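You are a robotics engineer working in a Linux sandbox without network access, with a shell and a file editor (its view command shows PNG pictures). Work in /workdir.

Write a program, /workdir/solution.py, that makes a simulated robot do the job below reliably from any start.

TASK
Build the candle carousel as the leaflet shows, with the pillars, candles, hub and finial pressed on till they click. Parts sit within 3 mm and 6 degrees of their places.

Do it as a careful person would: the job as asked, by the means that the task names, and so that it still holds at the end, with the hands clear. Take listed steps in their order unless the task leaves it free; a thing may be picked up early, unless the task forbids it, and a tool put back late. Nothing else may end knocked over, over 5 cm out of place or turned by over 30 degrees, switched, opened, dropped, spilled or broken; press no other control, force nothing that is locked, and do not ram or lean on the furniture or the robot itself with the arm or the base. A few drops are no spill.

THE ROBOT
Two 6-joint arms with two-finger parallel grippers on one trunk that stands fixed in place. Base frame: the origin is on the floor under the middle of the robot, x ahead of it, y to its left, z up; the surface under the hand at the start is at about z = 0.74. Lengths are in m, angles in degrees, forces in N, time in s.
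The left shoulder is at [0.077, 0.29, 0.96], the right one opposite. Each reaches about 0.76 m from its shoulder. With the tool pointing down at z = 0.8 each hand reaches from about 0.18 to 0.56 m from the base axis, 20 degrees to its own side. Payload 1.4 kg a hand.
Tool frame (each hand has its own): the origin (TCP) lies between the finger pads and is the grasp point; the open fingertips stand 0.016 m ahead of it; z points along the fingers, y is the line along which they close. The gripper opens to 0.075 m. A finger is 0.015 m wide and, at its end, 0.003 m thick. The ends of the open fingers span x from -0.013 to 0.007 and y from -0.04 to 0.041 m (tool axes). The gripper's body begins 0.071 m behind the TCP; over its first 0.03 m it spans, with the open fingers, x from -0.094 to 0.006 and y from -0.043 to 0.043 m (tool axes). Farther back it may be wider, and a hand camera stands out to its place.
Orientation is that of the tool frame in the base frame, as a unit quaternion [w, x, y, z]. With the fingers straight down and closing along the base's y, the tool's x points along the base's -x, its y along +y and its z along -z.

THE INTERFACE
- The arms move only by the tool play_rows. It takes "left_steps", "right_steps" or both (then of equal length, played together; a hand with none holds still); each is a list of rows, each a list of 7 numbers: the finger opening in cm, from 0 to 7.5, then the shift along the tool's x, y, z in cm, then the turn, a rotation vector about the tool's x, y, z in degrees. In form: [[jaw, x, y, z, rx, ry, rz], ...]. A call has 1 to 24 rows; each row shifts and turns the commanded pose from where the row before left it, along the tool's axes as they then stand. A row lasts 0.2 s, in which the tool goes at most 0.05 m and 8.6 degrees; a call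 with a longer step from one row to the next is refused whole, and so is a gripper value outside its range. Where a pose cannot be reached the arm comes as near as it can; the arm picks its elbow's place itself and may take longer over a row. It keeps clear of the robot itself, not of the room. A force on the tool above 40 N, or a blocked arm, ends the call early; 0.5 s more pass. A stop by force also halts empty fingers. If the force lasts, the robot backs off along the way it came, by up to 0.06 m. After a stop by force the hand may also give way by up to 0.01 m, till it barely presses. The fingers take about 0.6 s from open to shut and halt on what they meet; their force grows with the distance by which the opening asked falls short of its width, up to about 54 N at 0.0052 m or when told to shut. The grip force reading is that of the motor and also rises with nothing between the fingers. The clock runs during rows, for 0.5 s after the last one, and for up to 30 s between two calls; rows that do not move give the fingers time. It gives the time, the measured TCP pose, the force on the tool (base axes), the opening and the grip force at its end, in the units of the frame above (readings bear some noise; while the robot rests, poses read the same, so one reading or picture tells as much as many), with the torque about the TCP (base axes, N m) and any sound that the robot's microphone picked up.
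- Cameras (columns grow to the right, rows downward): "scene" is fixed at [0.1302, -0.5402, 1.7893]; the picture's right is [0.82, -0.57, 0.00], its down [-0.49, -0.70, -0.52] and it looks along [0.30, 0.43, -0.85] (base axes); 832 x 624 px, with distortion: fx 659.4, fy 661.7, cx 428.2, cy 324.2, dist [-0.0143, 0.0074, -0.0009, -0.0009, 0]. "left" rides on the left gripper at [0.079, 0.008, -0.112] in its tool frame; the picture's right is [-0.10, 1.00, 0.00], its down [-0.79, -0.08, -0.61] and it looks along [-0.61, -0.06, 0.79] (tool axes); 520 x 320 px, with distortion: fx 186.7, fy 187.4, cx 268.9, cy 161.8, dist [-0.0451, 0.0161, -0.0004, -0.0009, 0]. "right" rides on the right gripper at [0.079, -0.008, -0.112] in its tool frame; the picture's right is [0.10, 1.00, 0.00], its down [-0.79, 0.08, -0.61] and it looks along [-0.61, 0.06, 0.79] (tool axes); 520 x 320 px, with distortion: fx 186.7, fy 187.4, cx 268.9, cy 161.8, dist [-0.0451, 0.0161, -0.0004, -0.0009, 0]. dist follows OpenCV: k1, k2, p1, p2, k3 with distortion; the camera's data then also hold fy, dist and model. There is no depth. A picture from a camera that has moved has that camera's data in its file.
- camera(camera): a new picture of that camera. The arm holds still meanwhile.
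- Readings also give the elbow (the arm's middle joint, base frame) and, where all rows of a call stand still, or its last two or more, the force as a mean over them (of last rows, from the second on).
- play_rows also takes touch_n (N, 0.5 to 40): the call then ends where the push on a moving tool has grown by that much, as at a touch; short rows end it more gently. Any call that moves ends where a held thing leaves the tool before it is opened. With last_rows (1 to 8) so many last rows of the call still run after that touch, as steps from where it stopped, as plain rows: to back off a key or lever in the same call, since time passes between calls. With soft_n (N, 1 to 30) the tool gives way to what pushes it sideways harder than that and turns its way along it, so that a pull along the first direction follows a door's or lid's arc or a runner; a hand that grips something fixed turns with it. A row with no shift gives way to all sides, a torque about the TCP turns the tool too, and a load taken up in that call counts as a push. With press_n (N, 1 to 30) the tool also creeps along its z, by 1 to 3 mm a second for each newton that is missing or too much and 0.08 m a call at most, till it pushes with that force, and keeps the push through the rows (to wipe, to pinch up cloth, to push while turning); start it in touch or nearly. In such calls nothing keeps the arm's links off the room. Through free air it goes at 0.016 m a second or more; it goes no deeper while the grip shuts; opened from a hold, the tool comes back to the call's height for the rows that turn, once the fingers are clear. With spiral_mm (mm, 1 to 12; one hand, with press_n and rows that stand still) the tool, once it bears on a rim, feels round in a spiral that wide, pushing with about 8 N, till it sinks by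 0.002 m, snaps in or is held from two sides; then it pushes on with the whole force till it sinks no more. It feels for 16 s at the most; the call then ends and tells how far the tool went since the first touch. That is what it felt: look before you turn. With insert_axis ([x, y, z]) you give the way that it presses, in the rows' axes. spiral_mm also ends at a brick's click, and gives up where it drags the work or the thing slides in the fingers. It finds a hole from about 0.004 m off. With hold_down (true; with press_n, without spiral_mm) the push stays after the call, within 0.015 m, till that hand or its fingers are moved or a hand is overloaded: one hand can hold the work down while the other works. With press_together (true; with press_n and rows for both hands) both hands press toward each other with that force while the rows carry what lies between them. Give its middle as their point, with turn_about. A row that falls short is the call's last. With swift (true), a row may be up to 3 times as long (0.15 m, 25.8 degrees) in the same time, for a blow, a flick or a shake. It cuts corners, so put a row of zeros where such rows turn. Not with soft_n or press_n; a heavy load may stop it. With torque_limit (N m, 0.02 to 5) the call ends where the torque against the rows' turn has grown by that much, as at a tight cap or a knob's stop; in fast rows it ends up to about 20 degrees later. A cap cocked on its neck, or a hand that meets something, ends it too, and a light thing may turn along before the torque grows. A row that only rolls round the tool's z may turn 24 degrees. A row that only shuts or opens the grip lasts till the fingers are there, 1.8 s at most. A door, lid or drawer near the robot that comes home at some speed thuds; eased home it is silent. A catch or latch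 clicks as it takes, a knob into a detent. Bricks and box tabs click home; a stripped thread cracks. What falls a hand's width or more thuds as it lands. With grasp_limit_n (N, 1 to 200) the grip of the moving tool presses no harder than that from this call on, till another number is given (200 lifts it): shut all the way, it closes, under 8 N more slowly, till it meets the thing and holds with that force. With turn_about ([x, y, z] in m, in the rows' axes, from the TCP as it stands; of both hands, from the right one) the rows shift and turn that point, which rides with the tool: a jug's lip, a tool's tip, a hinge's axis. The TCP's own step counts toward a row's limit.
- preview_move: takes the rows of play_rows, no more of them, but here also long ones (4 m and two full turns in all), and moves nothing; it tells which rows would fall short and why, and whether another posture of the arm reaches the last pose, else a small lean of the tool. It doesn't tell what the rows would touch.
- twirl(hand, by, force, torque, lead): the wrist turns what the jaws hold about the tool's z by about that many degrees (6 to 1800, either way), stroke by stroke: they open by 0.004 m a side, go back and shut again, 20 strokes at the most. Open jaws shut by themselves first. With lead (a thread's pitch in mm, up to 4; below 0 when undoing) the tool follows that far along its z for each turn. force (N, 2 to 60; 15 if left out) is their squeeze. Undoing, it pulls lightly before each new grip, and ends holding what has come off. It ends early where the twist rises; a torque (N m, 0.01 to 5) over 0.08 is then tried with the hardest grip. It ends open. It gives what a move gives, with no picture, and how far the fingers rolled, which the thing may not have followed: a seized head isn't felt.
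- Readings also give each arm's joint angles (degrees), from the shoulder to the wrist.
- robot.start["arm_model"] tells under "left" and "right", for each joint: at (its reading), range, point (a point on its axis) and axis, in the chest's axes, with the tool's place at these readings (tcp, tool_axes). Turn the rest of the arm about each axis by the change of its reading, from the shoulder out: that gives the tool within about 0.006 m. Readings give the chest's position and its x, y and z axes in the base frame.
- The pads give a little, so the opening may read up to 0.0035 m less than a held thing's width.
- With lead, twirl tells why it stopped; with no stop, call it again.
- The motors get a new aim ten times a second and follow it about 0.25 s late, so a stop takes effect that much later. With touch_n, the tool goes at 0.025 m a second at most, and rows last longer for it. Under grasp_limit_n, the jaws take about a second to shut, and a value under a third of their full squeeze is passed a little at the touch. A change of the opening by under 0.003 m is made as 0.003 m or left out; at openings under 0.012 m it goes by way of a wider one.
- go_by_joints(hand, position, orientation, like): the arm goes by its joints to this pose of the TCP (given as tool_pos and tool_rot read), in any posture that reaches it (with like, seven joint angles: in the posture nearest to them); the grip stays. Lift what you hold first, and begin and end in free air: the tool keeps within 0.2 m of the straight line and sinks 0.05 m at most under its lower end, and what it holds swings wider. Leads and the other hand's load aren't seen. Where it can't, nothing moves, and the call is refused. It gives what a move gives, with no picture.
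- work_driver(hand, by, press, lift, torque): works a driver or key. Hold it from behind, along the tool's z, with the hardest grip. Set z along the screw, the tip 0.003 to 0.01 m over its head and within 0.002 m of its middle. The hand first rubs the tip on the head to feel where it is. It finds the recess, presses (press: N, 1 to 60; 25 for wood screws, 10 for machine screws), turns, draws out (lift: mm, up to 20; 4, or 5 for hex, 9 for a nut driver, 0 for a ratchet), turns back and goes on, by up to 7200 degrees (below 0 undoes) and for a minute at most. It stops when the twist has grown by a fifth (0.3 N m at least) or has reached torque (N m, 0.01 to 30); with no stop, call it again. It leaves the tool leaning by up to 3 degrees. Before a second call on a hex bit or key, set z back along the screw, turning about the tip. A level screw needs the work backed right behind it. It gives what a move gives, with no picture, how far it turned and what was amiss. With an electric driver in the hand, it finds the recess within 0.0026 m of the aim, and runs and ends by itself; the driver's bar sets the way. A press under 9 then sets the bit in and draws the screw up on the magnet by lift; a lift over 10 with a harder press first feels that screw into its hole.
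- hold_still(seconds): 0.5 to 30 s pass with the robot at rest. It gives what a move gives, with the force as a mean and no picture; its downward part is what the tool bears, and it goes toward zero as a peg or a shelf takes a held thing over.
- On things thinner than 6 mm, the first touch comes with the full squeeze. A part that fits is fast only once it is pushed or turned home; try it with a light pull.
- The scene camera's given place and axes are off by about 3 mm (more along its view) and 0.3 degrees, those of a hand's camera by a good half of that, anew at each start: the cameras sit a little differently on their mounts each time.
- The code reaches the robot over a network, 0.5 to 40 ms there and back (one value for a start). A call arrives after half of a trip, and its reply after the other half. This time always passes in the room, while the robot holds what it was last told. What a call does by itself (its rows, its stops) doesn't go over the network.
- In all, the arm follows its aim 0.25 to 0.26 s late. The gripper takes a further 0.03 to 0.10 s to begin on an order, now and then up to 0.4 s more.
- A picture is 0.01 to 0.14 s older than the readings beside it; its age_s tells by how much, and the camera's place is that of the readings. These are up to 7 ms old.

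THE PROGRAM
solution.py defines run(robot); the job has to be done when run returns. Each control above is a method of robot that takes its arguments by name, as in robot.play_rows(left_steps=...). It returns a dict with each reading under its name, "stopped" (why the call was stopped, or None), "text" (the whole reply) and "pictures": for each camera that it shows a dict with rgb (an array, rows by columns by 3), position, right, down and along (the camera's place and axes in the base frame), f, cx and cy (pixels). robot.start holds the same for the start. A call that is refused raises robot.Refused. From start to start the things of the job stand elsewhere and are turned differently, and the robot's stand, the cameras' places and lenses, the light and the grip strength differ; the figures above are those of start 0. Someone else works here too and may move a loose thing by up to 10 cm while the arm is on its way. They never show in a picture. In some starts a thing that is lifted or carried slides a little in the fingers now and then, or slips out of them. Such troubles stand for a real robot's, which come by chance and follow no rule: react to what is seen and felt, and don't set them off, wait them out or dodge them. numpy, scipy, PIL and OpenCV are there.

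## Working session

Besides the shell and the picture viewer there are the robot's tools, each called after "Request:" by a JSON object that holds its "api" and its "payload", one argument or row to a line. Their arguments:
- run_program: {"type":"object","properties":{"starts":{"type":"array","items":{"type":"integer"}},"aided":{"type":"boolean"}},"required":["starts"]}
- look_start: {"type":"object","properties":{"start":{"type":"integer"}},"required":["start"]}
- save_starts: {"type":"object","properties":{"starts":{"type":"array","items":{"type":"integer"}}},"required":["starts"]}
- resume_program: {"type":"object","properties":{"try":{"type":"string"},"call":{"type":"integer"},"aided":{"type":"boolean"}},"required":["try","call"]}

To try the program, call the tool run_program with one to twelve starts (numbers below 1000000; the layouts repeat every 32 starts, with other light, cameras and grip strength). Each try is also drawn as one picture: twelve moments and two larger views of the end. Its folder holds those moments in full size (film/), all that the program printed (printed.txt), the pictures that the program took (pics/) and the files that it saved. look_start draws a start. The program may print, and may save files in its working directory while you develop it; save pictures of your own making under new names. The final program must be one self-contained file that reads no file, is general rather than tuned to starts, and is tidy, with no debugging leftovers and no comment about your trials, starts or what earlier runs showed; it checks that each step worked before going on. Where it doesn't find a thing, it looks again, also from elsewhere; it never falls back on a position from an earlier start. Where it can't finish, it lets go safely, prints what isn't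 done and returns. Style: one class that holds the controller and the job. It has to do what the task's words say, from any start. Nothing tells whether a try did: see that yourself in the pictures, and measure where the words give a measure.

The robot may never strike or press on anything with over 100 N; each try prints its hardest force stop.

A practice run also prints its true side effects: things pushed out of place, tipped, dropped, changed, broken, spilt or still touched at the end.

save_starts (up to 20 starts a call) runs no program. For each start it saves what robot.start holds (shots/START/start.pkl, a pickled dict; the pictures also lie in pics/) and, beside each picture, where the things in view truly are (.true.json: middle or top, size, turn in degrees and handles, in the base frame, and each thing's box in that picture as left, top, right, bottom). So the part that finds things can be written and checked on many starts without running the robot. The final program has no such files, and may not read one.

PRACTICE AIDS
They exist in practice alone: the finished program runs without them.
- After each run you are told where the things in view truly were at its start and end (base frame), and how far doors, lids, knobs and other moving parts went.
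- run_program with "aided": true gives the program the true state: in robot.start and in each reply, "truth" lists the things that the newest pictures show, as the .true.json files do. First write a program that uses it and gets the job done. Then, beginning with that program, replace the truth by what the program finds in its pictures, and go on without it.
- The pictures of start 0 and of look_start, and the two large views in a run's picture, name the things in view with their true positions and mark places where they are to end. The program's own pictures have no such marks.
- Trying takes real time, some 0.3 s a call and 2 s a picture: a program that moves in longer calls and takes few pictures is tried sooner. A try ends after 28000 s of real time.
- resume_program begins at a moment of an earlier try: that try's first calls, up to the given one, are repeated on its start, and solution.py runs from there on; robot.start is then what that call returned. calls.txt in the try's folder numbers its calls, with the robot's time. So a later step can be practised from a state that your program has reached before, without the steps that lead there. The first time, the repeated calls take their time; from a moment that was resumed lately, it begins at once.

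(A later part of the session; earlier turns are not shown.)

```bash
cd /workdir; cat src/h_plan.py src/g_find.py
```

```text
    # ------------------------------------------------------------ choosing grips and places

    def rate(self, arm, tools, jaw, solids, rise=HOVER, own=(), ease=0):
        """The cost of each tool pose, come down to from above or behind; infinite where it cannot be.

        `ease` narrows the margins, for a pose that was rated before and has only changed a little.
        """
        least_slack, least_room = (2 - 2 * ease) * DEG, (0.5 - 1.5 * ease) * MM
        costs, flat = np.full(tools.shape[:-2], np.inf), tools.reshape(-1, 4, 4)
        lowest = (flat[:, 2, :3] @ HAND_BALLS[:, :3].T + flat[:, 2, 3:] - HAND_BALLS[:, 3]).min(1)
        chosen = np.flatnonzero((lowest > TABLE_Z) & (joints_for(arm, flat)[1] > -4 * DEG))
        if len(chosen):
            both = np.stack([flat[chosen], backed(flat[chosen]), raised(flat[chosen], rise)])
            slack = joints_for(arm, reading_for(arm, both))[1].min(0)
            chosen, both, slack = chosen[slack > least_slack], both[:, slack > least_slack], slack[slack > least_slack]
        if len(chosen):
            q, balls = joints_for(arm, both)[0], hand_balls(jaw)
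            room = clearance(*body_balls(arm, q[0], balls), solids + list(own))
            for postures in q[1:]:
                clear = room > least_room
                room[clear] = np.minimum(room[clear], clearance(*body_balls(arm, postures[clear], balls), solids))
            wrist = np.abs(q[0, :, 4] - math.pi / 2) / (70 * DEG)
            cost = 2 * np.exp(-slack / (6 * DEG)) + 3 * np.exp(-room / (3 * MM)) + 2 * wrist ** 4
            costs.reshape(-1)[chosen] = np.where(room > least_room, cost, np.inf)
        return costs

    def rise(self, place):
        """From how far above a part comes down to a place."""
        return HOVER + place.depth + ROD_OVER_PEGS * (place in self.seats["yoke"])

    def station(self, part, place, penalty=0.0, turn=0.0, wanted=None, besides=()):
        """Rate the wanted grips (by arm) on a part at a place, with the rotor turned so far."""
        holds = np.array([grip.hold for grip in GRIPS[part.kind]])
        wanted = np.ones((len(self.arms), len(holds)), bool) if wanted is None else wanted
        T, solids = self.turning(turn) @ place.T, self.solids(part, turn) + list(besides)
        tools = (T @ spin(KEYED.get(part.kind, ALL_ROUND)))[:, None] @ holds
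        costs = np.full((len(self.arms), *tools.shape[:2]), np.inf)
        for arm, cost, chosen in zip(self.arms, costs, wanted):
            cost[:, chosen] = self.rate(arm, tools[:, chosen], JAWS[part.kind], solids, self.rise(place), [(part.shape, T)])
        return Station(place, turn, penalty, costs.min(1), tools[costs.argmin(1), np.arange(len(holds))])

    def vacant(self, kind):
        return [seat for seat in self.seats[kind] if all(thing.seat is not seat for thing in self.things)]

    def goals(self, kind):
        """The seats that may be filled next, with penalties and the turns of the rotor that come first."""
        seats = self.vacant(kind)
        if not any(thing.kind == POKED.get(kind) for thing in self.rotor()):
            furthest = max(seat.T[0, 3] for seat in seats)
            return [(seat, 30 * (furthest - seat.T[0, 3]) * (kind not in POKED), 0.0) for seat in seats]
        goals = []
        for yaw in ALL_ROUND if kind != "finial" else ALL_ROUND[:4] - 15 * DEG:
            turn, seat = min(((wrap(yaw - yaw_of(seat.at)), seat) for seat in seats), key=lambda pair: abs(pair[0]))
            pokes = math.ceil(abs(turn) / POKE - 0.01)
            goals.append((seat, 1.2 * pokes, turn * (pokes > 0)))
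        return goals

    def stops(self, part, count):
        """Places, with penalties, where a part can be set down to be gripped anew."""
        sockets = [Place(holder, at, SOCKET_DEPTHS[part.kind]) for name, at in SOCKETS.get(part.kind, [])
                   for holder in self.things if holder.kind == name]
        stops = [(place, REGRIP + 1) for place in sockets
                 if self.gaps(part, raised(place.T, place.depth + 5 * MM)).min() > 2 * MM]
        rng, edge = np.random.default_rng(0), self.table[0, 0]
        for x, y, yaw in rng.uniform((edge + 0.03, -0.45, -math.pi), (0.62, 0.55, math.pi), (12 * count, 3)):
            *angles, penalty = STANDS[part.kind][rng.integers(len(STANDS[part.kind]))]
            T = pose((x, y, 0), about(Z, yaw)) @ resting(part.kind, *angles)
            if (len(stops) < count and apply(T, part.shape.edge_points)[:, 0].min() > edge + 0.02
                    and self.gaps(part, T).min() > 20 * MM):
                stops.append((Place(None, T), REGRIP + penalty))
        return stops

    def cheapest(self, part, start, stations, remaining):
        """The best move of a part to one of the stations, given what remains to be done from each."""
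        best, (extra, after) = Move(), grip_table(part.kind)
        for station, rest in zip(stations, remaining):
            costs = start.costs + extra + station.costs[:, after] + rest
            a, k = np.unravel_index(costs.argmin(), costs.shape)
            best = min(best, Move(costs[a, k], part, self.arms[a], GRIPS[part.kind][k], inv(part.T) @ start.tools[a, k],
                                  station.place, station.turn))
        return best

    def plan(self, part, count):
        """The first move of the cheapest way to seat a part, by way of at most two of so many stops."""
        start, (extra, after) = self.station(part, Place(None, part.T)), grip_table(part.kind)
        if np.isinf(start.costs).all():
            return Move()
        wanted = np.array([np.isin(np.arange(len(after)), after if count else after[np.isfinite(costs)])
                           for costs in start.costs])
        goals = [self.station(part, *goal, wanted) for goal in self.goals(part.kind)]
        stops, onward = [self.station(part, *stop) for stop in self.stops(part, count)] if count else [], []
        seating = np.min([goal.costs[:, after] + goal.penalty for goal in goals], 0)
        for _ in range(2):
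            onward = [(stop.costs + extra + seating).min() + stop.penalty for stop in stops]
            seating = np.min([seating] + [stop.costs[:, after] + cost for stop, cost in zip(stops, onward)], 0)
        return self.cheapest(part, start, goals + stops, [goal.penalty for goal in goals] + onward)

    def choose(self, parts):
        """The next move for one of some like parts; stops are only thought of when the direct ways are poor."""
        move = Move()
        for count, enough in ((0, 2.5), (40, 6.5), (200, 20)):
            for part in parts:
                if move.cost > enough * (1 + (count == 40 and part is not parts[0])):
                    move = min(move, self.plan(part, count))
        return move

    def destination(self, arm, wish):
        """The place, and the tool's pose there, for the load as it is held: the one wished for or a stop."""
        part, solids = arm.load, self.solids(arm.load)
        spins = spin(KEYED.get(part.kind, np.arange(72) * 5 * DEG)) @ inv(part.local)
        for count in (0, 40, 200):
            options = []
            for place, penalty in self.stops(part, count) if count else [(wish, 0)] * (wish is not None):
                costs = self.rate(arm, place.T @ spins, JAWS[part.kind], solids, self.rise(place), ease=1) + penalty
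                options.append(Move(costs.min(), hold=place.T @ spins[costs.argmin()], place=place))
            best = min(options, default=Move())
            if best.cost < np.inf:
                return best.place, best.hold
        raise Trouble(f"there is no place for the {part.kind}")

    def clearing(self):
        """A move that takes a part away from where the finished carousel would keep the hands from it."""
        base = self.first("base")
        outline = [(OUTLINE, base.T)]
        for part in self.loose():
            if part.kind in ("vane", "finial") and np.linalg.norm(part.T[:3, 3] - base.T[:3, 3]) < 0.3:
                extra, here = grip_table(part.kind)[0], Place(None, part.T)
                start, later = self.station(part, here), self.station(part, here, besides=outline)
                if (later.costs + extra).min() > (start.costs + extra).min() + 2:
                    stops = [self.station(part, *stop, besides=outline) for stop in self.stops(part, 60)]
                    move = self.cheapest(part, start, stops, [stop.penalty + (stop.costs + extra).min() for stop in stops])
                    if move.part:
                        return move
        return None

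    def stroke(self, waypoints):
        """The cost, arm and tool pose with which a shut gripper's tip best follows these (point, solids) pairs."""
        options = []
        for arm in self.arms:
            costs, tools = 1 + TOUCHES[:, 2, 2], [pose(point - TOUCH_POINTS, TOUCHES) for point, _ in waypoints]
            for poses, (_, solids) in zip(tools, waypoints):
                able = np.isfinite(costs)
                costs[able] += self.rate(arm, poses[able], 0, solids) / len(waypoints)
            options.append(Move(costs.min(), arm=arm, hold=tools[0][costs.argmin()]))
        return min(options)

    def poke_point(self, thing, angle):
        """Where the fingertip is at this angle from a built-in tree or vane."""
        (radius, height, _, _), seat = POKES[thing.kind], thing.seat
        return apply(seat.host.T, polar(radius, math.atan2(seat.at[1, 3], seat.at[0, 3]) + angle, height))

    def plan_poke(self, kind, turn):
        """The best way to turn the rotor so far by pushing one of its trees or vanes along."""
        lead, best = math.copysign(POKES[kind][2], turn), Move()
        for thing in self.rotor():
            if thing.kind == kind:
                best = min(best, replace(self.stroke([(self.poke_point(thing, angle - lead), self.solids(turn=angle))
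                                                      for angle in np.linspace(0, turn + 0.3 * lead, 4)]), part=thing))
        return best

    def handles(self, part):
        """Points on top of a lying part at which a fingertip can press on it."""
        above = apply(part.T, HANDLES.get(part.kind, [part.shape.centre])) + 0.3 * Z
        return [point - cast([(part.shape, part.T)], point, -Z[None])[0][0] * Z for point in above]

    def plan_drag(self, part):
        """The best way to slide a part under a fingertip to where the arms get at it more easily."""
        def awkwardness(shift):
            middle = apply(part.T, part.shape.centre) + shift
            return min(abs(np.linalg.norm((middle - arm.foot)[:2]) - 0.42) for arm in self.arms)

        solids, best, room = self.solids(part), Move(), min(self.gaps(part, part.T).min() - 1 * MM, 6 * MM)
        shifts = [polar(length, angle) for length in (0.04, 0.08, 0.12) for angle in ALL_ROUND]
        shifts = [shift for shift in shifts if awkwardness(shift) < awkwardness(0) - 0.02
                  and all(self.gaps(part, pose(share * shift) @ part.T).min() > room for share in (0.25, 0.5, 0.75, 1))]
        for shift in sorted(shifts, key=awkwardness)[:8]:
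            for point in self.handles(part):
                move = self.stroke([(point + share * shift + 2 * MM * Z, solids) for share in (0, 0.5, 1)])
                best = min(best, replace(move, cost=move.cost + 30 * awkwardness(shift), part=part,
                                         hold=inv(part.T) @ move.hold, place=Place(None, pose(shift) @ part.T)))
        return best
    # ------------------------------------------------------------ finding things

    def note(self, *a): pass

    def measure_table(self, view):
        """Widen the table's known bounds to where the picture shows its top."""
        grid = np.stack(np.meshgrid(np.arange(0.1, 1.1, 0.005), np.arange(-0.8, 0.95, 0.005), TABLE_Z, indexing="ij"), -1)[:, :, 0]
        pixels = project(view, grid)
        green = (sample(SHARES[colour_codes(view), TABLE], pixels) > 0.95) & in_picture(view, pixels)
        inner = grid[green & (green.sum(0) > 20) & (green.sum(1) > 20)[:, None]][:, :2]
        self.table = np.array([np.vstack([self.table[:1], inner]).min(0), np.vstack([self.table[1:], inner]).max(0)])

    def suppose(self, thing, T, holder=None):
        """Take a loose thing to be about there: in a holder, on the bare table, or perched on something."""
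        if holder is not None:
            return self.assume(thing, T, holder, spread(0.5, 2, 0.3, 5), TIPS.get(thing.kind, np.zeros(3)))
        if thing.kind in PERCHING and self.gaps(thing, T).min() < 6 * MM:
            return self.assume(thing, T, None, spread(6, 8, 5))
        self.assume(thing, T, None, spread(6, 0, 0, 8) if thing.kind in FLAT and tilt_of(T) < DEG else spread(6, 1.5, 0.5, 8))

    def gaps(self, thing, T):
        """How far points of a thing in this pose are from the other things."""
        points = apply(T, surface(thing.kind)[0])
        return np.min([np.ones(len(points))] + [
            distance(other.shape, apply(inv(other.T), points)) for other in self.things if other is not thing
            and np.linalg.norm(other.T[:3, 3] - T[:3, 3]) < 2 * (other.shape.radius + thing.shape.radius)], 0)

    def sight(self, canvas, T, holder, size):
        """Fit the probe to the picture from this pose on, and tell how well a patch of that size bears it out."""
        probe = self.probe
        self.suppose(probe, T, holder)
        share, count = agreement(self.fit([canvas.view], [probe], [probe], (4, 3, 2, 1.5))[0])
        (gain,), (seen,), (area,) = colour_fit(canvas, probe.kind, probe.T[None])
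        self.tried.append((probe.kind, share, count, gain / area, gain/max(seen,size,1), area, holder is not None, probe.T))
        if count < 12 or gain < (0.05 * seen if holder else max(0.25 * seen, 0.2 * area)):
            return Sighting()
        share += 0.6 * max(gain / max(area, size) - 0.45, 0)
        if holder is None:
            share *= 1 - 2 * (self.gaps(probe, probe.T) < -2.5 * MM).mean()
        return Sighting(max(share, 0) ** 2 * gain, share, probe.T, holder, size)

    def best_sighting(self, canvas, poses, holder, size):
        """The best that can be made of some guessed poses."""
        kind, best, tried = self.probe.kind, Sighting(), []
        gains, seen, areas = colour_fit(canvas, kind, np.array(poses))
        for k in np.argsort(-gains):
            if best.share > 1.05 or len(tried) >= 10 or gains[k] < max((0.05 if holder else 0.2) * areas[k], 0.7 * gains.max()):
                break
            if not any(alike(kind, poses[k], other) for other in tried):
                best = max(best, self.sight(canvas, poses[k], holder, size))
                tried += [poses[k], self.probe.T]
        turns = TURNS.get(kind, ()) if best.share > 0.3 else ()
        return max([best] + [self.sight(canvas, best.T @ spin(turn * DEG), holder, size) for turn in turns])

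    def sightings(self, canvas, kind):
        """Things of one kind that a picture shows, in holders and lying about, as long as more turn up."""
        self.probe.kind, self.probe.shape, fresh = kind, SHAPES[kind], True
        sockets = [([holder.T @ at], holder, 0) for name, at in SOCKETS.get(kind, []) for holder in self.things
                   if holder.kind == name]
        rests = RESTS[kind] + FALLS.get(kind, []) * (kind in self.fallen)
        while fresh:
            fresh, patches = False, ((guesses(canvas, kind, rests, blob, self.rng), None, len(blob)) for blob in blobs(canvas, kind))
            for batches in (sockets, patches):
                least = 0.7 if kind in PERCHING else 0.6
                for sighting in sorted((self.best_sighting(canvas, *batch) for batch in batches), key=lambda s: -s.share):
                    if sighting.share > least and self.sight(canvas, sighting.T, sighting.holder, sighting.size).share > least:
                        fresh = batches is patches
                        paint(canvas, [self.probe])
                        yield sighting

    def review(self, view):
        """Search a picture for what is missing, and for loose things that do not show where they should."""
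        self.measure_table(view)
        if self.first("leaflet") in self.things:
            beneath = inv(self.first("leaflet").T)
            self.things = [thing for thing in self.things if thing.kind == "leaflet" or thing not in self.loose()
                           or apply(beneath, thing.T[:3, 3])[0] < 0.02 or abs(apply(beneath, thing.T[:3, 3])[1]) > 0.23]
        shares = {o.thing: agreement([o]) for o in view.cache.get("found", ())}
        doubted = {thing: share for thing, (share, count) in shares.items()
                   if thing in self.loose() and count >= 12 and share < 0.6}
        if not doubted and len(self.things) == len(self.kit):
            return
        self.things = [thing for thing in self.things if thing not in doubted]
        canvas = make_canvas(view, self.things + self.robot_parts, self.table)
        for kind in KIT:
            unsure = []
            for thing in (thing for thing in doubted if thing.kind == kind):
                (gain,), (seen,), (area,) = colour_fit(canvas, kind, thing.T[None])
                self.note("DOUBT", kind, "%.2f/%d" % shares[thing], "%.2f %.2f" % (gain / area, seen / area), thing.T[:3, 3] / MM)
                if seen < 0.3 * area and gain > -0.15 * area:
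                    self.things.append(thing)
                    paint(canvas, [thing])
                elif gain > -0.15 * area:
                    unsure.append(thing)
            missing = [thing for thing in self.kit if thing.kind == kind and thing not in self.things + unsure]
            sightings = self.sightings(canvas, kind)
            while missing + unsure and (sighting := next(sightings, None)):
                middle = apply(sighting.T, SHAPES[kind].centre)
                near = [one for one in unsure if np.linalg.norm(apply(one.T, one.shape.centre) - middle) < 30 * MM]
                for thing in (near or missing or sorted(unsure, key=doubted.get) * bool(sighting.share > 0.9))[:1]:
                    self.note("SIGHT", kind, "%.2f" % sighting.share, "was %.2f" % doubted[thing] if thing in doubted else "new", sighting.T[:3, 3] / MM, bool(sighting.holder), gap(thing.T, sighting.T)[:3] / MM if thing in doubted else "")
                    if thing in missing or sighting.share > doubted[thing] + 0.3 or not alike(kind, sighting.T, thing.T):
                        self.suppose(thing, nearest_turn(sighting.T, thing.T, SYMMETRY.get(kind)), sighting.holder)
                        self.learn(*self.fit([view], [thing], [thing], (2, 1.5))[1])
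                    self.things.append(thing)
                    (missing if thing in missing else unsure).remove(thing)
            self.things += unsure
            paint(canvas, unsure)

    def loose(self):
        """The known things that are neither built in nor held."""
        return [thing for thing in self.things if thing.seat is None and all(thing is not arm.load for arm in self.arms)]

    def vantage(self, arm, point, distance, floor=0.0):
        """A clear pose, with the whole hand above some height, from which the arm's camera sees a point."""
        count, camera = 1500, arm.camera.local
        tools = pose(np.zeros(3), hand_axes(self.rng.uniform(-math.pi, math.pi, count), self.rng.uniform(-0.4, 1.1, count)))
        aims = tools[:, :3, :3] @ camera[:3, :3] @ unit(np.array([0, -0.35, 1]))
        lengths = distance * self.rng.uniform(0.8, 1.5, count)
        tools[:, :3, 3] = point - lengths[:, None] * aims - tools[:, :3, :3] @ camera[:3, 3]
        q, slack = joints_for(arm, tools)
        costs = 5 * lengths + 2 * aims[:, 2] + 0.5 * np.abs(q - arm.joints) @ LEVERS
        balls, solids = hand_balls(max(arm.jaw, arm.opening)), self.solids()
        for k in np.argsort(costs):
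            if (slack[k] > 8 * DEG and apply(tools[k], balls[:, :3])[:, 2].min() > floor
                    and self.room(arm, q[k:k + 1], balls, solids)[0] > 25 * MM
                    and cast([(thing.shape, thing.T) for thing in self.things], point - lengths[k] * aims[k], aims[k:k + 1])[0][0] > lengths[k] - 0.06):
                return tools[k]
        raise Trouble(f"the {arm.name} camera cannot see there")

    def survey(self):
        """Find the kit with the fixed camera, then with the hands' cameras, which also sets the arms right."""
        self.review(self.picture())
        for arm in self.arms:
            self.park(arm)
        self.review(self.look())
        for arm in self.arms:
            for x, y in SURVEY:
                self.travel(arm, self.vantage(arm, np.array([self.table[0, 0] + x, -SIDE[arm.name] * y, TABLE_Z]), 0.36, 0.97))
                self.review(self.look(arm))
            self.park(arm)
        for kind in KIT:
            if kind in ("leaflet", "base") or kind in SEATS:
                self.search(kind, 6 if kind != "base" else 20)

    def search(self, kind, views=20):
        """Look for the missing things of a kind near where they were last, and from elsewhere."""
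        for count in range(views):
            missing = [thing for thing in self.kit if thing.kind == kind and thing not in self.things]
            if not missing:
                return
            point = np.r_[self.rng.uniform(self.table[0] + 0.05, np.minimum(self.table[1], 0.8) - 0.08), TABLE_Z]
            if missing[0].T[2, 3] > 0 and count % 3 != 2 and count < 9:
                point[:2] = missing[0].T[:2, 3] + self.rng.normal(0, 0.015 * count, 2)
            arm = self.arms[int(point[1] < self.rng.uniform(-0.1, 0.15))]
            self.note("SEARCH", kind, point / MM, arm.name)
            try:
                self.engage(arm, WIDE)
                self.travel(arm, self.vantage(arm, point, 0.25, 0.86 if kind in PERCHING else 0.97))
                self.review(self.look(arm))
            except Trouble:
                self.review(self.look())
```

```bash
cd /workdir; cat src/a_geometry.py src/a2_kinematics.py src/b2_parts.py src/d_fit.py dev.py solution.py lg.sh
```

```text
import functools
import math
from dataclasses import dataclass, field, replace

import cv2
import numpy as np
from scipy.spatial import ConvexHull
from scipy.spatial.transform import Rotation

MM = 1e-3
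DEG = math.pi / 180
X, Y, Z = np.eye(3)
HANDS = ("left", "right")

# ---------------------------------------------------------------- poses


def unit(v):
    return v / np.maximum(np.linalg.norm(v, axis=-1, keepdims=True), 1e-12)


def skew(v):
    return np.cross(np.eye(3), np.asarray(v, float)[..., None, :])


def rot(v):
    """Rotation matrices of rotation vectors."""
    v = np.asarray(v, float)
    return cv2.Rodrigues(v)[0] if v.ndim == 1 else Rotation.from_rotvec(v.reshape(-1, 3)).as_matrix().reshape(
        v.shape + (3,))


def rotvec(R):
    return Rotation.from_matrix(R).as_rotvec()


def pose(p=(0, 0, 0), R=np.eye(3)):
    """Homogeneous poses from positions and rotation matrices."""
    p = np.asarray(p)
    T = np.zeros(max(p.shape[:-1], R.shape[:-2], key=len) + (4, 4))
    T[..., :3, :3], T[..., :3, 3], T[..., 3, 3] = R, p, 1
    return T


def inv(T):
    return pose(-T[:3, :3].T @ T[:3, 3], T[:3, :3].T)


def apply(T, points):
    return np.asarray(points) @ T[:3, :3].T + T[:3, 3]


def about(axis, angles):
    """Rotation matrices about a unit axis."""
    k, angles = skew(axis), np.asarray(angles)[..., None, None]
    return np.eye(3) + np.sin(angles) * k + (1 - np.cos(angles)) * (k @ k)


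def spin(angle):
    return pose(R=about(Z, angle))


def nudged(T, d):
    """T shifted by d[:3] and turned about its own origin by d[3:], in the outer axes."""
    return pose(T[..., :3, 3] + d[..., :3], rot(d[..., 3:]) @ T[..., :3, :3])


def gap(A, B):
    """The nudge that takes pose A to pose B."""
    return np.r_[B[:3, 3] - A[:3, 3], rotvec(B[:3, :3] @ A[:3, :3].T)]


def line(start, end, stride):
    """Poses in even steps along the straight way from one pose to another."""
    way = gap(start, end)
    count = math.ceil(max(np.linalg.norm(way[:3]) / stride, np.linalg.norm(way[3:]) / (stride * 6), 0.5))
    return list(nudged(start, np.linspace(0, 1, count + 1)[1:, None] * way))


def raised(T, height):
    return pose(Z * height) @ T


def swing(a, b):
    """The smallest rotation that takes direction a to direction b."""
    axis = np.cross(a, b)
    return rot(unit(axis) * math.atan2(np.linalg.norm(axis), a @ b))


def yaw_of(T):
    return math.atan2(T[1, 0], T[0, 0])


def tilt_of(T):
    return math.acos(np.clip(T[2, 2], -1, 1))


def wrap(angle, period=2 * math.pi):
    return (angle + period / 2) % period - period / 2


def polar(radius, angle, z=0.0):
    return np.array([radius * math.cos(angle), radius * math.sin(angle), z])


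def hand_axes(heading, pitch=0.0):
    """Tool axes with level jaws; a positive pitch swings the fingers from down toward the heading."""
    return about(Z, heading) @ about(-Y, pitch) @ np.diag([-1.0, 1, -1])
from a_geometry import *
# ---------------------------------------------------------------- arm kinematics

SIDE = {"left": -1, "right": 1}
SHOULDER = np.array([0.0201, 0, 0.0409])                    # from the first joint
UPPER_ARM, FOREARM, WRIST_LINK = 0.264, np.array([0.245, 0, 0.06]), 0.0741
WRIST_TO_TCP = np.array([0.0441, 0, 0.1663])                # tool axes
FLANGE_TO_TOOL = np.array([[0, 0, 1], [0, 1, 0], [-1, 0, 0.0]])
JOINT_RANGE = np.array([(-110, 110), (-30, 118), (2, 175), (-88, 88), (2, 178), (-118, 118)]) * DEG


def linkage(arm, q):
    """Points and axes of the six joints, and the tool's pose, for an array of joint angles."""
    side, q = SIDE[arm.name], np.moveaxis(q, -1, 0)
    turret = about(Z, side * q[0])
    upper = turret @ about(Y, q[1])
    fore = upper @ about(Y, q[2] - math.pi / 2)
    link = fore @ about(Y, q[3])
    wrist = link @ about(Z, -side * (q[4] - math.pi / 2))
    tool = wrist @ about(X, side * q[5]) @ FLANGE_TO_TOOL
    shoulder = arm.foot + turret @ SHOULDER
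    elbow = shoulder + UPPER_ARM * upper[..., 2]
    knuckle = elbow + fore @ FOREARM
    centre = knuckle + WRIST_LINK * link[..., 0]
    points = np.stack([arm.foot + 0 * centre, shoulder, elbow, knuckle, centre, centre], -2)
    axes = np.stack([side * turret[..., 2], *[turret[..., 1]] * 3, -side * link[..., 2], side * wrist[..., 0]], -2)
    return points, axes, pose(centre + tool @ WRIST_TO_TCP, tool)


def joints_for(arm, T):
    """Joint angles for an array of tool poses, and how far (rad) they stay from limits and full stretch."""
    side = SIDE[arm.name]
    centre = T[..., :3, 3] - T[..., :3, :3] @ WRIST_TO_TCP - arm.foot
    heading = np.arctan2(centre[..., 1], centre[..., 0])
    M = about(Z, -heading) @ T[..., :3, :3] @ FLANGE_TO_TOOL.T
    pitch, swivel = np.arctan2(-M[..., 2, 0], M[..., 0, 0]), np.arcsin(np.clip(M[..., 1, 0], -1, 1))
    roll = np.arctan2(-M[..., 1, 2], M[..., 1, 1])
    out = np.hypot(centre[..., 0], centre[..., 1]) - SHOULDER[0] - WRIST_LINK * np.cos(pitch)
    up = centre[..., 2] - SHOULDER[2] + WRIST_LINK * np.sin(pitch)
    length, kink = np.linalg.norm(FOREARM), math.atan2(FOREARM[2], FOREARM[0])
    cosine = (out ** 2 + up ** 2 - UPPER_ARM ** 2 - length ** 2) / (2 * UPPER_ARM * length)
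    bend = np.arccos(np.clip(cosine, -1, 1))
    q2 = np.arctan2(out, up) - np.arctan2(length * np.sin(bend), UPPER_ARM + length * np.cos(bend))
    q3 = bend + kink
    q = np.stack([side * heading, q2, q3, pitch - q2 - q3 + math.pi / 2, math.pi / 2 - side * swivel, side * roll], -1)
    room = np.minimum(q - JOINT_RANGE[:, 0], JOINT_RANGE[:, 1] - q).min(-1)
    return q, np.minimum(room, np.where(cosine < 1, 0.5 * (bend - 12 * DEG), -cosine))


# The readings miss joint offsets, sag under the arm's weight, offsets of tool and foot, and a passing slack.
LINK_MASSES = ((2, 0.65), (3, 0.6), (4, 0.35), (5, 0.7))     # the joint at which each lies, kg
SAG = np.array([0, 0, 0.5, 1.0]) * DEG                      # per N m, joints 2 to 5
SLACK = np.r_[[0.7 * MM] * 3, [0.25 * DEG] * 3]
ARM_SPREAD = np.r_[np.array([1, 1, 1, 2.5, 2.5, 2.5]) * DEG, np.array([0.15, 0.2, 1, 1.5]) * DEG,
                   [1.5 * MM] * 3, [0.5 * DEG] * 3, [5 * MM] * 3, [0.4 * DEG] * 3, SLACK]


def error_basis(arm, q):
    """How each of the errors above nudges the tool at these joint angles."""
    points, axes, T = linkage(arm, q)
    tcp, R = T[..., :3, 3], T[..., :3, :3]
    jacobian = np.concatenate([np.cross(axes, tcp[..., None, :] - points), axes], -1).swapaxes(-1, -2)
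    centres = np.concatenate([points[..., :5, :], (tcp - R @ [0.044, 0, 0.1])[..., None, :]], -2)
    torque = sum((np.cross(centres[..., at, None, :] - points, -9.81 * mass * Z) * axes).sum(-1) * (np.arange(6) < at)
                 for at, mass in LINK_MASSES)
    tool, foot, same = (np.tile(np.eye(6), q.shape[:-1] + (1, 1)) for _ in range(3))
    tool[..., :3, :3] = tool[..., 3:, 3:] = R
    foot[..., :3, 3:] = -skew(tcp - arm.foot)
    return np.concatenate([jacobian, (jacobian * torque[..., None, :])[..., 1:5], tool, foot, same], -1)


def reading_for(arm, T):
    """What the arm reads when its tool truly has the poses T."""
    reading = T
    for _ in range(2):
        reading = nudged(T, -error_basis(arm, joints_for(arm, reading)[0]) @ arm.hand.error)
    return reading


GIVE = np.array([0.75, 0.75, 0.75, 6.3, 6.3, 6.3]) * DEG     # of the soft joints, per N m


def straining(arm, tool, point, force):
    """The commands under which the soft arm, its tool truly at this pose, bears straight down at a point."""
    points, axes, _ = linkage(arm, joints_for(arm, tool)[0])
    torques = np.multiply.outer(force, np.cross(point - points, axes)[:, 2])
    return linkage(arm, joints_for(arm, reading_for(arm, tool))[0] + torques * GIVE)[2]


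def tool_pose(reply, name):
    return pose(reply[name + "_tool_pos"], Rotation.from_quat(np.roll(reply[name + "_tool_rot"], -1)).as_matrix())
from b_shapes import *
# ---------------------------------------------------------------- the kit, in mm

TABLE_Z = 0.74
THIRDS = np.arange(3) * 120 * DEG
SIXTHS = np.arange(6) * 60 * DEG
PILLAR_SPOTS = [tuple(polar(73.2, a + 90 * DEG)[:2]) for a in THIRDS]
CUP_SPOTS = [tuple(polar(98.2, a + 30 * DEG)[:2]) for a in THIRDS]
TREE_SPOTS = [tuple(polar(34, a + 90 * DEG)[:2]) for a in THIRDS]
RACK_COLUMNS = (-52, 0, 52)
TRAY_HOLES = [(x, y) for x in (-75, 75) for y in (-75, 0, 75)]
BLADE = [(40.6, 7.4), (61.3, 17.4), (103, 22.3), (108.6, 16.9)]


def kit_shapes():
    base = lathe([(0, 115.1), (15.7, 115.1)], BROWN) + lathe([(15.7, 8.6), (24.4, 8.6)], BRASS) + round_hole(24.4, 3.7)
    yoke = lathe([(9.7, 13.7), (24.1, 13.7)], BROWN) + round_hole(24.1, 4.7)
    turntable = lathe([(0, 3.5, STEEL), (23.8, 3.5), (23.8, 52.1), (32.5, 52.1), (32.5, 6.9), (118.5, 6.9), (122.4, 8.6),
                       (128.6, 3.7, STEEL), (197, 3.7)], PALE)
    for pillar, cup, tree in zip(PILLAR_SPOTS, CUP_SPOTS, TREE_SPOTS):
        base += round_hole(15.7, 4.9, pillar) + round_hole(29.5, 6.7, cup)
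        base += lathe([(15.7, 14.4), (18.4, 14.4), (18.4, 9.7), (29.5, 9.7)], BRASS, cup)
        yoke += lathe([(0, 14), (9.7, 14)], BROWN, pillar) + round_hole(9.7, 5.7, pillar)
        turntable += round_hole(32.5, 3.9, tree)
    rails = [box(x - 14, x + 14, -105.5, 105.5, 6, 24.3, TAN) for x in (-75, 75)]
    blade = prism(BLADE + [(x, -y) for x, y in BLADE[::-1]], -0.8, 0.8, PALE, pose((0, 0, 5.5), rot(X * 30 * DEG)))
    return {
        "base": make_shape(base, spacing=3),
        "rack": make_shape([cone for x, r in ((-55, 4.5), (0, 7.6), (55, 4.5)) for y in RACK_COLUMNS
                            for cone in round_hole(19.3, r, (x, y))], [box(-78, 78, -75, 75, 0, 19.3, TAN)], 3),
        "block": make_shape(round_hole(28.3, 4.5), [box(-40, 40, -40, 40, 0, 28.3, TAN)], 3),
        "tray": make_shape([], [box(-95.5, 95.5, -105.5, 105.5, 0, 6, TAN)] + rails
                           + [square_hole(24.3, 3.6, pose((*at, 0))) for at in TRAY_HOLES], 3),
        "turntable": make_shape(turntable, spacing=2),
        "tree": make_shape(lathe([(0, 3.5, BROWN), (8.6, 3.5), (8.6, 12.9), (19.7, 12.9), (26.5, 8.5), (26.5, 10.8),
                                  (35.5, 10.8), (42.6, 4.6), (42.6, 7.8), (63.5, 0.3)], GREEN)),
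        "pillar": make_shape(lathe([(0, 4.4), (8.5, 4.4), (8.5, 8.9), (15, 8.9, RED), (18.8, 8.9), (24, 8.9), (28, 6.5),
                                    (33.5, 8.6), (39, 7), (75, 8.2), (111, 7), (116.5, 8.6), (122, 6.5), (126.3, 8.9),
                                    (131, 8.9, RED), (134.9, 8.9), (140, 8.9), (140, 4.6), (149.5, 4.6)], PALE)),
        "candle": make_shape(lathe([(0, 6.9), (67, 6.9), (71.5, 3.5)], RED)),
        "yoke": make_shape(yoke, [prism([(17, 0), (14, 73.2), (-14, 73.2), (-17, 0)], 0, 9.7, BROWN, spin(a))
                                  for a in THIRDS], 2),
        "hub": make_shape(lathe([(0, 19.8), (11.8, 19.8), (11.8, 27.8), (29.2, 27.8), (29.2, 2.9, TAN), (40.7, 2.9)], RED),
                          [square_hole(29.2, 4.1, spin(a) @ pose((18.9, 0, 0))) for a in SIXTHS]),
        "vane": make_shape([], [box(-3.3, 3.3, -3.3, 3.3, -12, 0, PALE), box(-4.5, 42.3, -4.9, 4.9, 0, 10.7, PALE),
                                blade]),
        "leaflet": make_shape([], [box(0, 2, -210, 210, 0, 297, PAPER, pose(R=about(Y, 30 * DEG))),
                                   box(0, 188, -210, 210, 0, 1, PAPER)], 6),
        "finial": make_shape(lathe([(0, 7.8), (12, 7.8), (17, 9.3), (23, 9.3), (31, 6.5), (46, 0.4)], BRASS)),
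    }


SHAPES = kit_shapes()
from c_camera import *
# ---------------------------------------------------------------- fitting outlines to pictures


@dataclass
class Outline:
    """The visible edge samples of one thing in one view, with the colour step expected at each."""
    view: View
    thing: Frame
    points: np.ndarray
    normals: np.ndarray
    filters: np.ndarray
    index: np.ndarray
    offsets: np.ndarray = None
    trust: np.ndarray = None


def shade(material, normal, rays):
    """The colours of surfaces; lacquered tops gleam when seen at a flat angle."""
    upness = np.clip(normal[:, 2:], -0.4, 1)
    colour = COLOURS[material, 1] + upness * (COLOURS[material, 0] - COLOURS[material, 1])
    gleam = np.minimum(3 * (1 - np.abs(rays[:, 2:])) ** 5, 0.9) * (upness > 0.9) * (material == RED)[:, None]
    return colour + gleam * (COLOURS[PAPER, 0] - colour)


def outlines(view, wanted, things, pitch=2.5, reach=2):
    """Outlines of the wanted things, as far as the other things leave them in sight."""
    things = list(things) + [thing for thing in wanted if thing not in things]
    solids = [(thing.shape, thing.T) for thing in things]
    eye, parts = view.T[:3, 3], []
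    for thing in wanted:
        T = solids[things.index(thing)][1]
        points, tangents = outline_points(thing.shape, apply(inv(T), eye))
        spots = apply(T, points)
        pixels = project(view, spots)
        along = project(view, spots + 1e-4 * tangents @ T[:3, :3].T) - pixels
        density = np.linalg.norm(along, axis=1) * thing.shape.spacing / 1e-4 / pitch
        keep = np.flatnonzero((np.diff(np.floor(np.cumsum(np.minimum(density, 1))), prepend=0) > 0)
                              & in_picture(view, pixels))
        parts.append((keep, points[keep], spots[keep], pixels[keep], unit(along[keep]) @ [[0, 1], [-1, 0]],
                      np.full(len(keep), things.index(thing))))
    if not parts or not sum(len(part[0]) for part in parts):
        return []
    index, points, spots, pixels, normals, owner = (np.concatenate(column) for column in zip(*parts))
    seen = cast(solids, eye, unit(spots - eye))[0] > np.linalg.norm(spots - eye, axis=1) - 1.5 * MM
    index, points, pixels, normals, owner = (a[seen] for a in (index, points, pixels, normals, owner))
    if not len(index):
        return []
    sides, colours, covered = [], [], True
    for sign in (-1, 1):
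        rays = pixel_rays(view, pixels + 1.2 * sign * normals)
        sides.append(cast(solids, eye, rays))
        behind = sample(view.image, pixels + sign * (reach + 1.5) * normals)
        covered &= (np.abs(behind - behind[:, 1:2] * (1, 1, 0.9)).max(1) < 0.07 * behind[:, 1] + 3) & (
            (sides[-1][1] != owner) | (sides[-1][2] < DARK))
        colours.append(np.where(np.isin(sides[-1][2], (TABLE, PAPER))[:, None] & (sides[-1][1] != owner)[:, None],
                                behind, shade(*sides[-1][2:], rays)))
    before, after = colours
    step, level = after - before, (after + before) / 2
    size = np.linalg.norm(level, axis=1, keepdims=True)
    along_level = (step * level).sum(1, keepdims=True) * level / size ** 2
    filters = step - 0.8 * along_level
    contrast = (filters * step).sum(1)
    good = contrast > (0.085 * size[:, 0] + 3) ** 2
    good &= ((sides[0][1] == owner) | (sides[1][1] == owner)) & ~covered
    for side in sides:
        good &= (side[1] == owner) | (side[2] != DARK)
    filters = filters / np.maximum(contrast, 1e-9)[:, None]
    chosen = [(thing, good & (owner == things.index(thing))) for thing in wanted]
    return [Outline(view, thing, points[rows], normals[rows], filters[rows], index[rows])
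            for thing, rows in chosen if rows.any()]


def edge_strength(outline, pixels, blur):
    """How much of its expected colour step each sample meets at these pixels (sample by trial)."""
    across, down = (sample(g, pixels) for g in gradients(outline.view, blur))
    slope = across * outline.normals[:, None, :1] + down * outline.normals[:, None, 1:]
    return np.einsum("ntc,nc->nt", slope, outline.filters) * 2.5 * math.hypot(blur, 1.1)


def outline_pixels(outline):
    return project(outline.view, apply(outline.thing.T, outline.points))


def match(outline, reach):
    """Find the best fitting edge within about `reach` pixels of each sample."""
    steps = np.arange(-reach - 1.5, reach + 1.51, 0.5)
    pixels = outline_pixels(outline)[:, None] + steps[:, None] * outline.normals[:, None]
    strength = edge_strength(outline, pixels, 0.6)
    left, mid, right = strength[:, :-2], strength[:, 1:-1], strength[:, 2:]
    merit = np.where((mid >= left) & (mid > right), np.clip(mid, 0, 0.7), 0)
    k, i = (merit * np.exp(-0.5 * (steps[1:-1] / reach) ** 2)).argmax(1), np.arange(len(merit))
    left, mid, right = left[i, k], mid[i, k], right[i, k]
    outline.offsets = steps[k + 1] + 0.25 * np.clip((right - left) / np.maximum(2 * mid - left - right, 1e-6), -1, 1)
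    outline.trust = np.clip((merit[i, k] - 0.15) / 0.4, 0, 1)


def pixel_rates(outline):
    """For each frame that moves this outline in its picture: pixels along the normals per unit of its error."""
    view = outline.view
    chain, eyes = lineage(outline.thing), lineage(view.camera)
    spots, R = apply(chain[0][2], outline.points), eyes[0][2][:3, :3]
    local = apply(inv(eyes[0][2]), spots)
    here = to_pixels(view, local)
    rate = np.stack([((to_pixels(view, local + 1e-5 * axis) - here) * outline.normals).sum(1)
                     for axis in (X, Y, Z)], 1) @ R.T / 1e-5
    rates = {}
    for sign, line in ((1, chain), (-1, eyes)):
        for frame, outer, T in line:
            block = np.c_[rate @ outer[:3, :3], np.cross(spots - T[:3, 3], rate) @ outer[:3, :3]]
            rates[frame] = rates.get(frame, 0) + sign * block @ frame.basis
    return rates


def edge_equations(found, free, reach):
    """The outlines matched to edges: rates by the free frames' errors, offsets in pixels, and trust."""
    blocks = []
    for outline in found:
        match(outline, reach)
        rates = pixel_rates(outline)
        blocks.append(np.hstack([rates.get(frame, np.zeros((len(outline.points), len(frame.rows))))
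                                 for frame in free]))
    return (np.vstack(blocks), *(np.concatenate([getattr(o, name) for o in found]) for name in ("offsets", "trust")))


def agreement(found, thing=None):
    """The share of edge samples that lie on a fitting edge, and how many samples there are."""
    hits = [o.trust * (np.abs(o.offsets) < 1.0) for o in found if thing is None or o.thing is thing]
    hits = np.concatenate(hits) if hits else np.zeros(0)
    return (float(hits.mean()) if len(hits) else 0.0), len(hits)


def shows(view, thing, least):
    """Whether a picture bears a thing's pose out, as far as it can tell."""
    share, count = agreement(view.cache["found"], thing)
    return share >= least or count < 12


def best_turn(view, found, degrees):
    """The turn of the camera about its own axes at which the outlines meet most edges."""
    local = [apply(inv(view.T) @ o.thing.T, o.points) for o in found]
    ticks = np.arange(-degrees, degrees + 0.01, 0.6)
    turns = np.array([(a, b, c) for a in ticks for b in ticks if a * a + b * b <= degrees ** 2 + 0.1
                      for c in (-0.4 * degrees, 0, 0.4 * degrees)]) * DEG
    matrices = Rotation.from_rotvec(turns).as_matrix()
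    merit = sum(np.clip(edge_strength(o, to_pixels(view, np.einsum("nj,tjk->ntk", points, matrices)), 1.5),
                        0, 0.7).sum(0) for o, points in zip(found, local))
    return turns[(merit * (1 - 0.15 * (turns ** 2).sum(1) / (degrees * DEG) ** 2)).argmax()]
"""development helpers: logging subclass, overlays"""
import sys,os,time,pickle; sys.path.insert(0,'/workdir')
from job import *
np.set_printoptions(precision=1,suppress=True,linewidth=190)
def draw(view,things,scale=2,crop=None,only=None,col=(0,255,255)):
    im=cv2.resize(np.clip(view.image[...,::-1],0,255).astype(np.uint8),None,fx=scale,fy=scale,interpolation=cv2.INTER_CUBIC)
    eye=view.T[:3,3]; solids=[(t.shape,t.T) for t in things]
    for t,(sh,T) in zip(things,solids):
        if only is not None and t not in only: continue
        p,_=outline_points(sh,apply(inv(T),eye)); p=apply(T,p)
        uv=project(view,p); ok=in_picture(view,uv)
        if not ok.any(): continue
        p=p[ok];uv=uv[ok]
        dep=cast(solids,eye,unit(p-eye))[0]
        for u in uv[dep>np.linalg.norm(p-eye,axis=1)-1e-3]:
            x,y=np.round((u+0.5)*scale-0.5).astype(int); im[y:y+1+(scale>4),x:x+1+(scale>4)]=col
    if crop is not None:
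        x,y,w=crop; pad=int(w*scale)+2
        im=cv2.copyMakeBorder(im,pad,pad,pad,pad,0); x0=int((np.clip(x,0,view.image.shape[1])-w/2)*scale)+pad;y0=int((np.clip(y,0,view.image.shape[0])-w/2)*scale)+pad
        im=im[y0:y0+int(w*scale),x0:x0+int(w*scale)]
    return im
def tile(ims,cols,out='/workdir/v/m.png'):
    h=max(i.shape[0] for i in ims);w=max(i.shape[1] for i in ims);rows=(len(ims)+cols-1)//cols
    M=np.zeros((rows*h,cols*w,3),np.uint8)
    for k,i in enumerate(ims): M[k//cols*h:k//cols*h+i.shape[0],k%cols*w:k%cols*w+i.shape[1]]=i
    cv2.imwrite(out,M)
def extra(r):
    std=('t:','left_','right_','chest','left joints','right joints')
    return ' | '.join(l for l in r['text'].split('\n') if l and not l.startswith(std))
def mm(d): return np.r_[d[:3]/MM,d[3:]/DEG]
class Counted:
    def __init__(s,r): s.r=r; s.calls=0; s.start=r.start; s.Refused=r.Refused; s.spent=0
    def __getattr__(s,n):
        f=getattr(s.r,n)
        def g(*a,**k):
            s.calls+=1; t=time.time()
            try:
                s.last=f(*a,**k); return s.last
            finally: s.spent+=time.time()-t
        return g
class _P(pickle.Pickler):
    def persistent_id(s,o):
        if isinstance(o,Shape):
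            for k,v in _shapes().items():
                if v is o: return k
class _U(pickle.Unpickler):
    def persistent_load(s,k): return _shapes()[k]
def _shapes(): return {**SHAPES,'f0':FINGER_SHAPES[0],'f1':FINGER_SHAPES[1],'palm':PALM_SHAPE}
class Dev(Carousel):
    def checkpoint(s,name):
        d={k:v for k,v in s.__dict__.items() if k not in('robot','f','last','survey','tried')}; d['tried']=[]; d['calls']=s.robot.calls
        _P(open(f'{name}.ck','wb')).dump(d); s.p('CHECKPOINT',name,'call',s.robot.calls,'real %.0f robot %.0f'%(time.time()-s.t0,s.robot.spent))
    @classmethod
    def restore(c,robot,path):
        s=c.__new__(c); s.__dict__.update(_U(open(path,'rb')).load()); s.robot=Counted(robot); s.robot.calls=s.calls; s.__dict__.setdefault('clicks',0); s.f=open('log.txt','w'); s.t0=time.time(); os.makedirs('looks',exist_ok=True)
        seen=set()
        def walk(o):
            if id(o) in seen: return
            seen.add(id(o))
            if isinstance(o,Frame) and len(o.rows): o.error=s.state[o.rows[0]:o.rows[-1]+1]
            if isinstance(o,(list,tuple,set)): [walk(x) for x in o]
            elif isinstance(o,dict): [walk(x) for x in list(o.values())+list(o)]
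            elif hasattr(o,'__dataclass_fields__') and not isinstance(o,Shape): [walk(x) for x in vars(o).values()]
        walk([v for k,v in s.__dict__.items() if k not in('robot','f')])
        if int(os.path.basename(os.path.dirname(path))[:3])<27:
            for a in s.arms:
                for j in ((0,5) if a.name=='left' else (4,)):
                    k=a.hand.rows[j]; s.state[k]*=-1; s.covariance[k]*=-1; s.covariance[:,k]*=-1
                a.hand.basis=error_basis(a,a.joints)
        return s
    verbose=True
    def __init__(s,robot):
        s.f=open('log.txt','w'); s.n=0; s.t0=time.time(); s.t=0; os.makedirs('looks',exist_ok=True)
        super().__init__(Counted(robot))
    def note(s,*a):
        if a[0]=='STEP':
            s.f.write('\n'); s.checkpoint('c%d'%s.robot.calls); s.tried=[]
        s.p('  ',*a)
    def p(s,*a): print(f'[{s.t:.0f}]',*a,file=s.f,flush=True)
    def play(s,arm,targets,**o):
        try: r=super().play(arm,targets,**o)
        except Trouble:
            r=s.robot.last; s.p('HELD UP',r['stopped'],extra(r),arm.hand.T[:3,3]/MM,r[arm.name+'_ft_force']); raise
        s.t=r['t']; s.last=r
        pickle.dump((arm.name,arm.foot,arm.command,arm.hand.anchor,arm.hand.T,r[arm.name+'_ft_force'],r[arm.name+'_ft_torque'],r['t'],bool(o)),open('plays.pkl','ab'))
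        if s.verbose or extra(r): s.p(' play',arm.name[0],len(targets),o or '','at',arm.hand.T[:3,3]/MM,'w',round(arm.opening/MM,1),extra(r))
        return r
    def picture(s,arm=None):
        v=super().picture(arm); s.n+=1; v.cache['n']=s.n; return v
    def snap(s,v,tag=''):
        th=s.things+s.robot_parts
        pickle.dump(dict(image=np.clip(v.image,0,255).astype(np.uint8),K=v.K,dist=v.dist,T=v.T,tag=tag,things=[(t.kind,t.T) for t in th],hands=[a.hand.T for a in s.arms]),open(f'looks/{v.cache["n"]:03d}.pkl','wb'))
    def align(s,v):
        arm=next((a for a in s.arms if a.camera is v.camera),None); before=arm.hand.T if arm else s.scene.T; t=time.time()
        super().align(v); f=v.cache['found']
        s.p('LOOK',v.cache['n'],arm.name if arm else 'scene','moved',mm(gap(before,arm.hand.T if arm else s.scene.T)),'%.2fs'%(time.time()-t),' '.join('%s %.2f/%d'%(o.thing.kind[:4],*agreement([o])) for o in f if len(o.points)>15 and (agreement([o])[0]<.55 or arm and o.thing is arm.load)))
        s.snap(v); return v
def load_look(path):
    d=pickle.load(open(path,'rb')); v=View(d['image'].astype(np.float32),d['K'],d['dist'],Frame(d['T'])); th=[];k=0
    for kind,T in d['things']:
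        sh=FINGER_SHAPES[k%2] if kind=='finger' else PALM_SHAPE if kind=='palm' else SHAPES[kind]; k+=kind=='finger'
        th.append(Frame(T,None,kind,sh))
    return v,th,d
import sys; sys.path.insert(0,'/workdir')
from dev import *
import traceback
RESUME=None
def run(robot):
    if RESUME: s=Dev.restore(robot,'/workdir/runs/'+RESUME); s.survey=lambda:None
    else: s=Dev(robot)
    s.verbose=False
    try: s.run()
    except Exception: s.p(traceback.format_exc()); print(traceback.format_exc()[-300:])
    print('real %.0fs robot %.0fs'%(time.time()-s.t0,s.t))
#!/bin/bash
# lg.sh RUN pattern [from] [count] [width]
f=$(ls -d /workdir/runs/$(printf %03d $1)_*)/log.txt
grep -n -E "$2" $f | sed 's/  */ /g; s/\[ /[/g' | tail -n +${3:-1} | head -${4:-60} | cut -c1-${5:-170}
```

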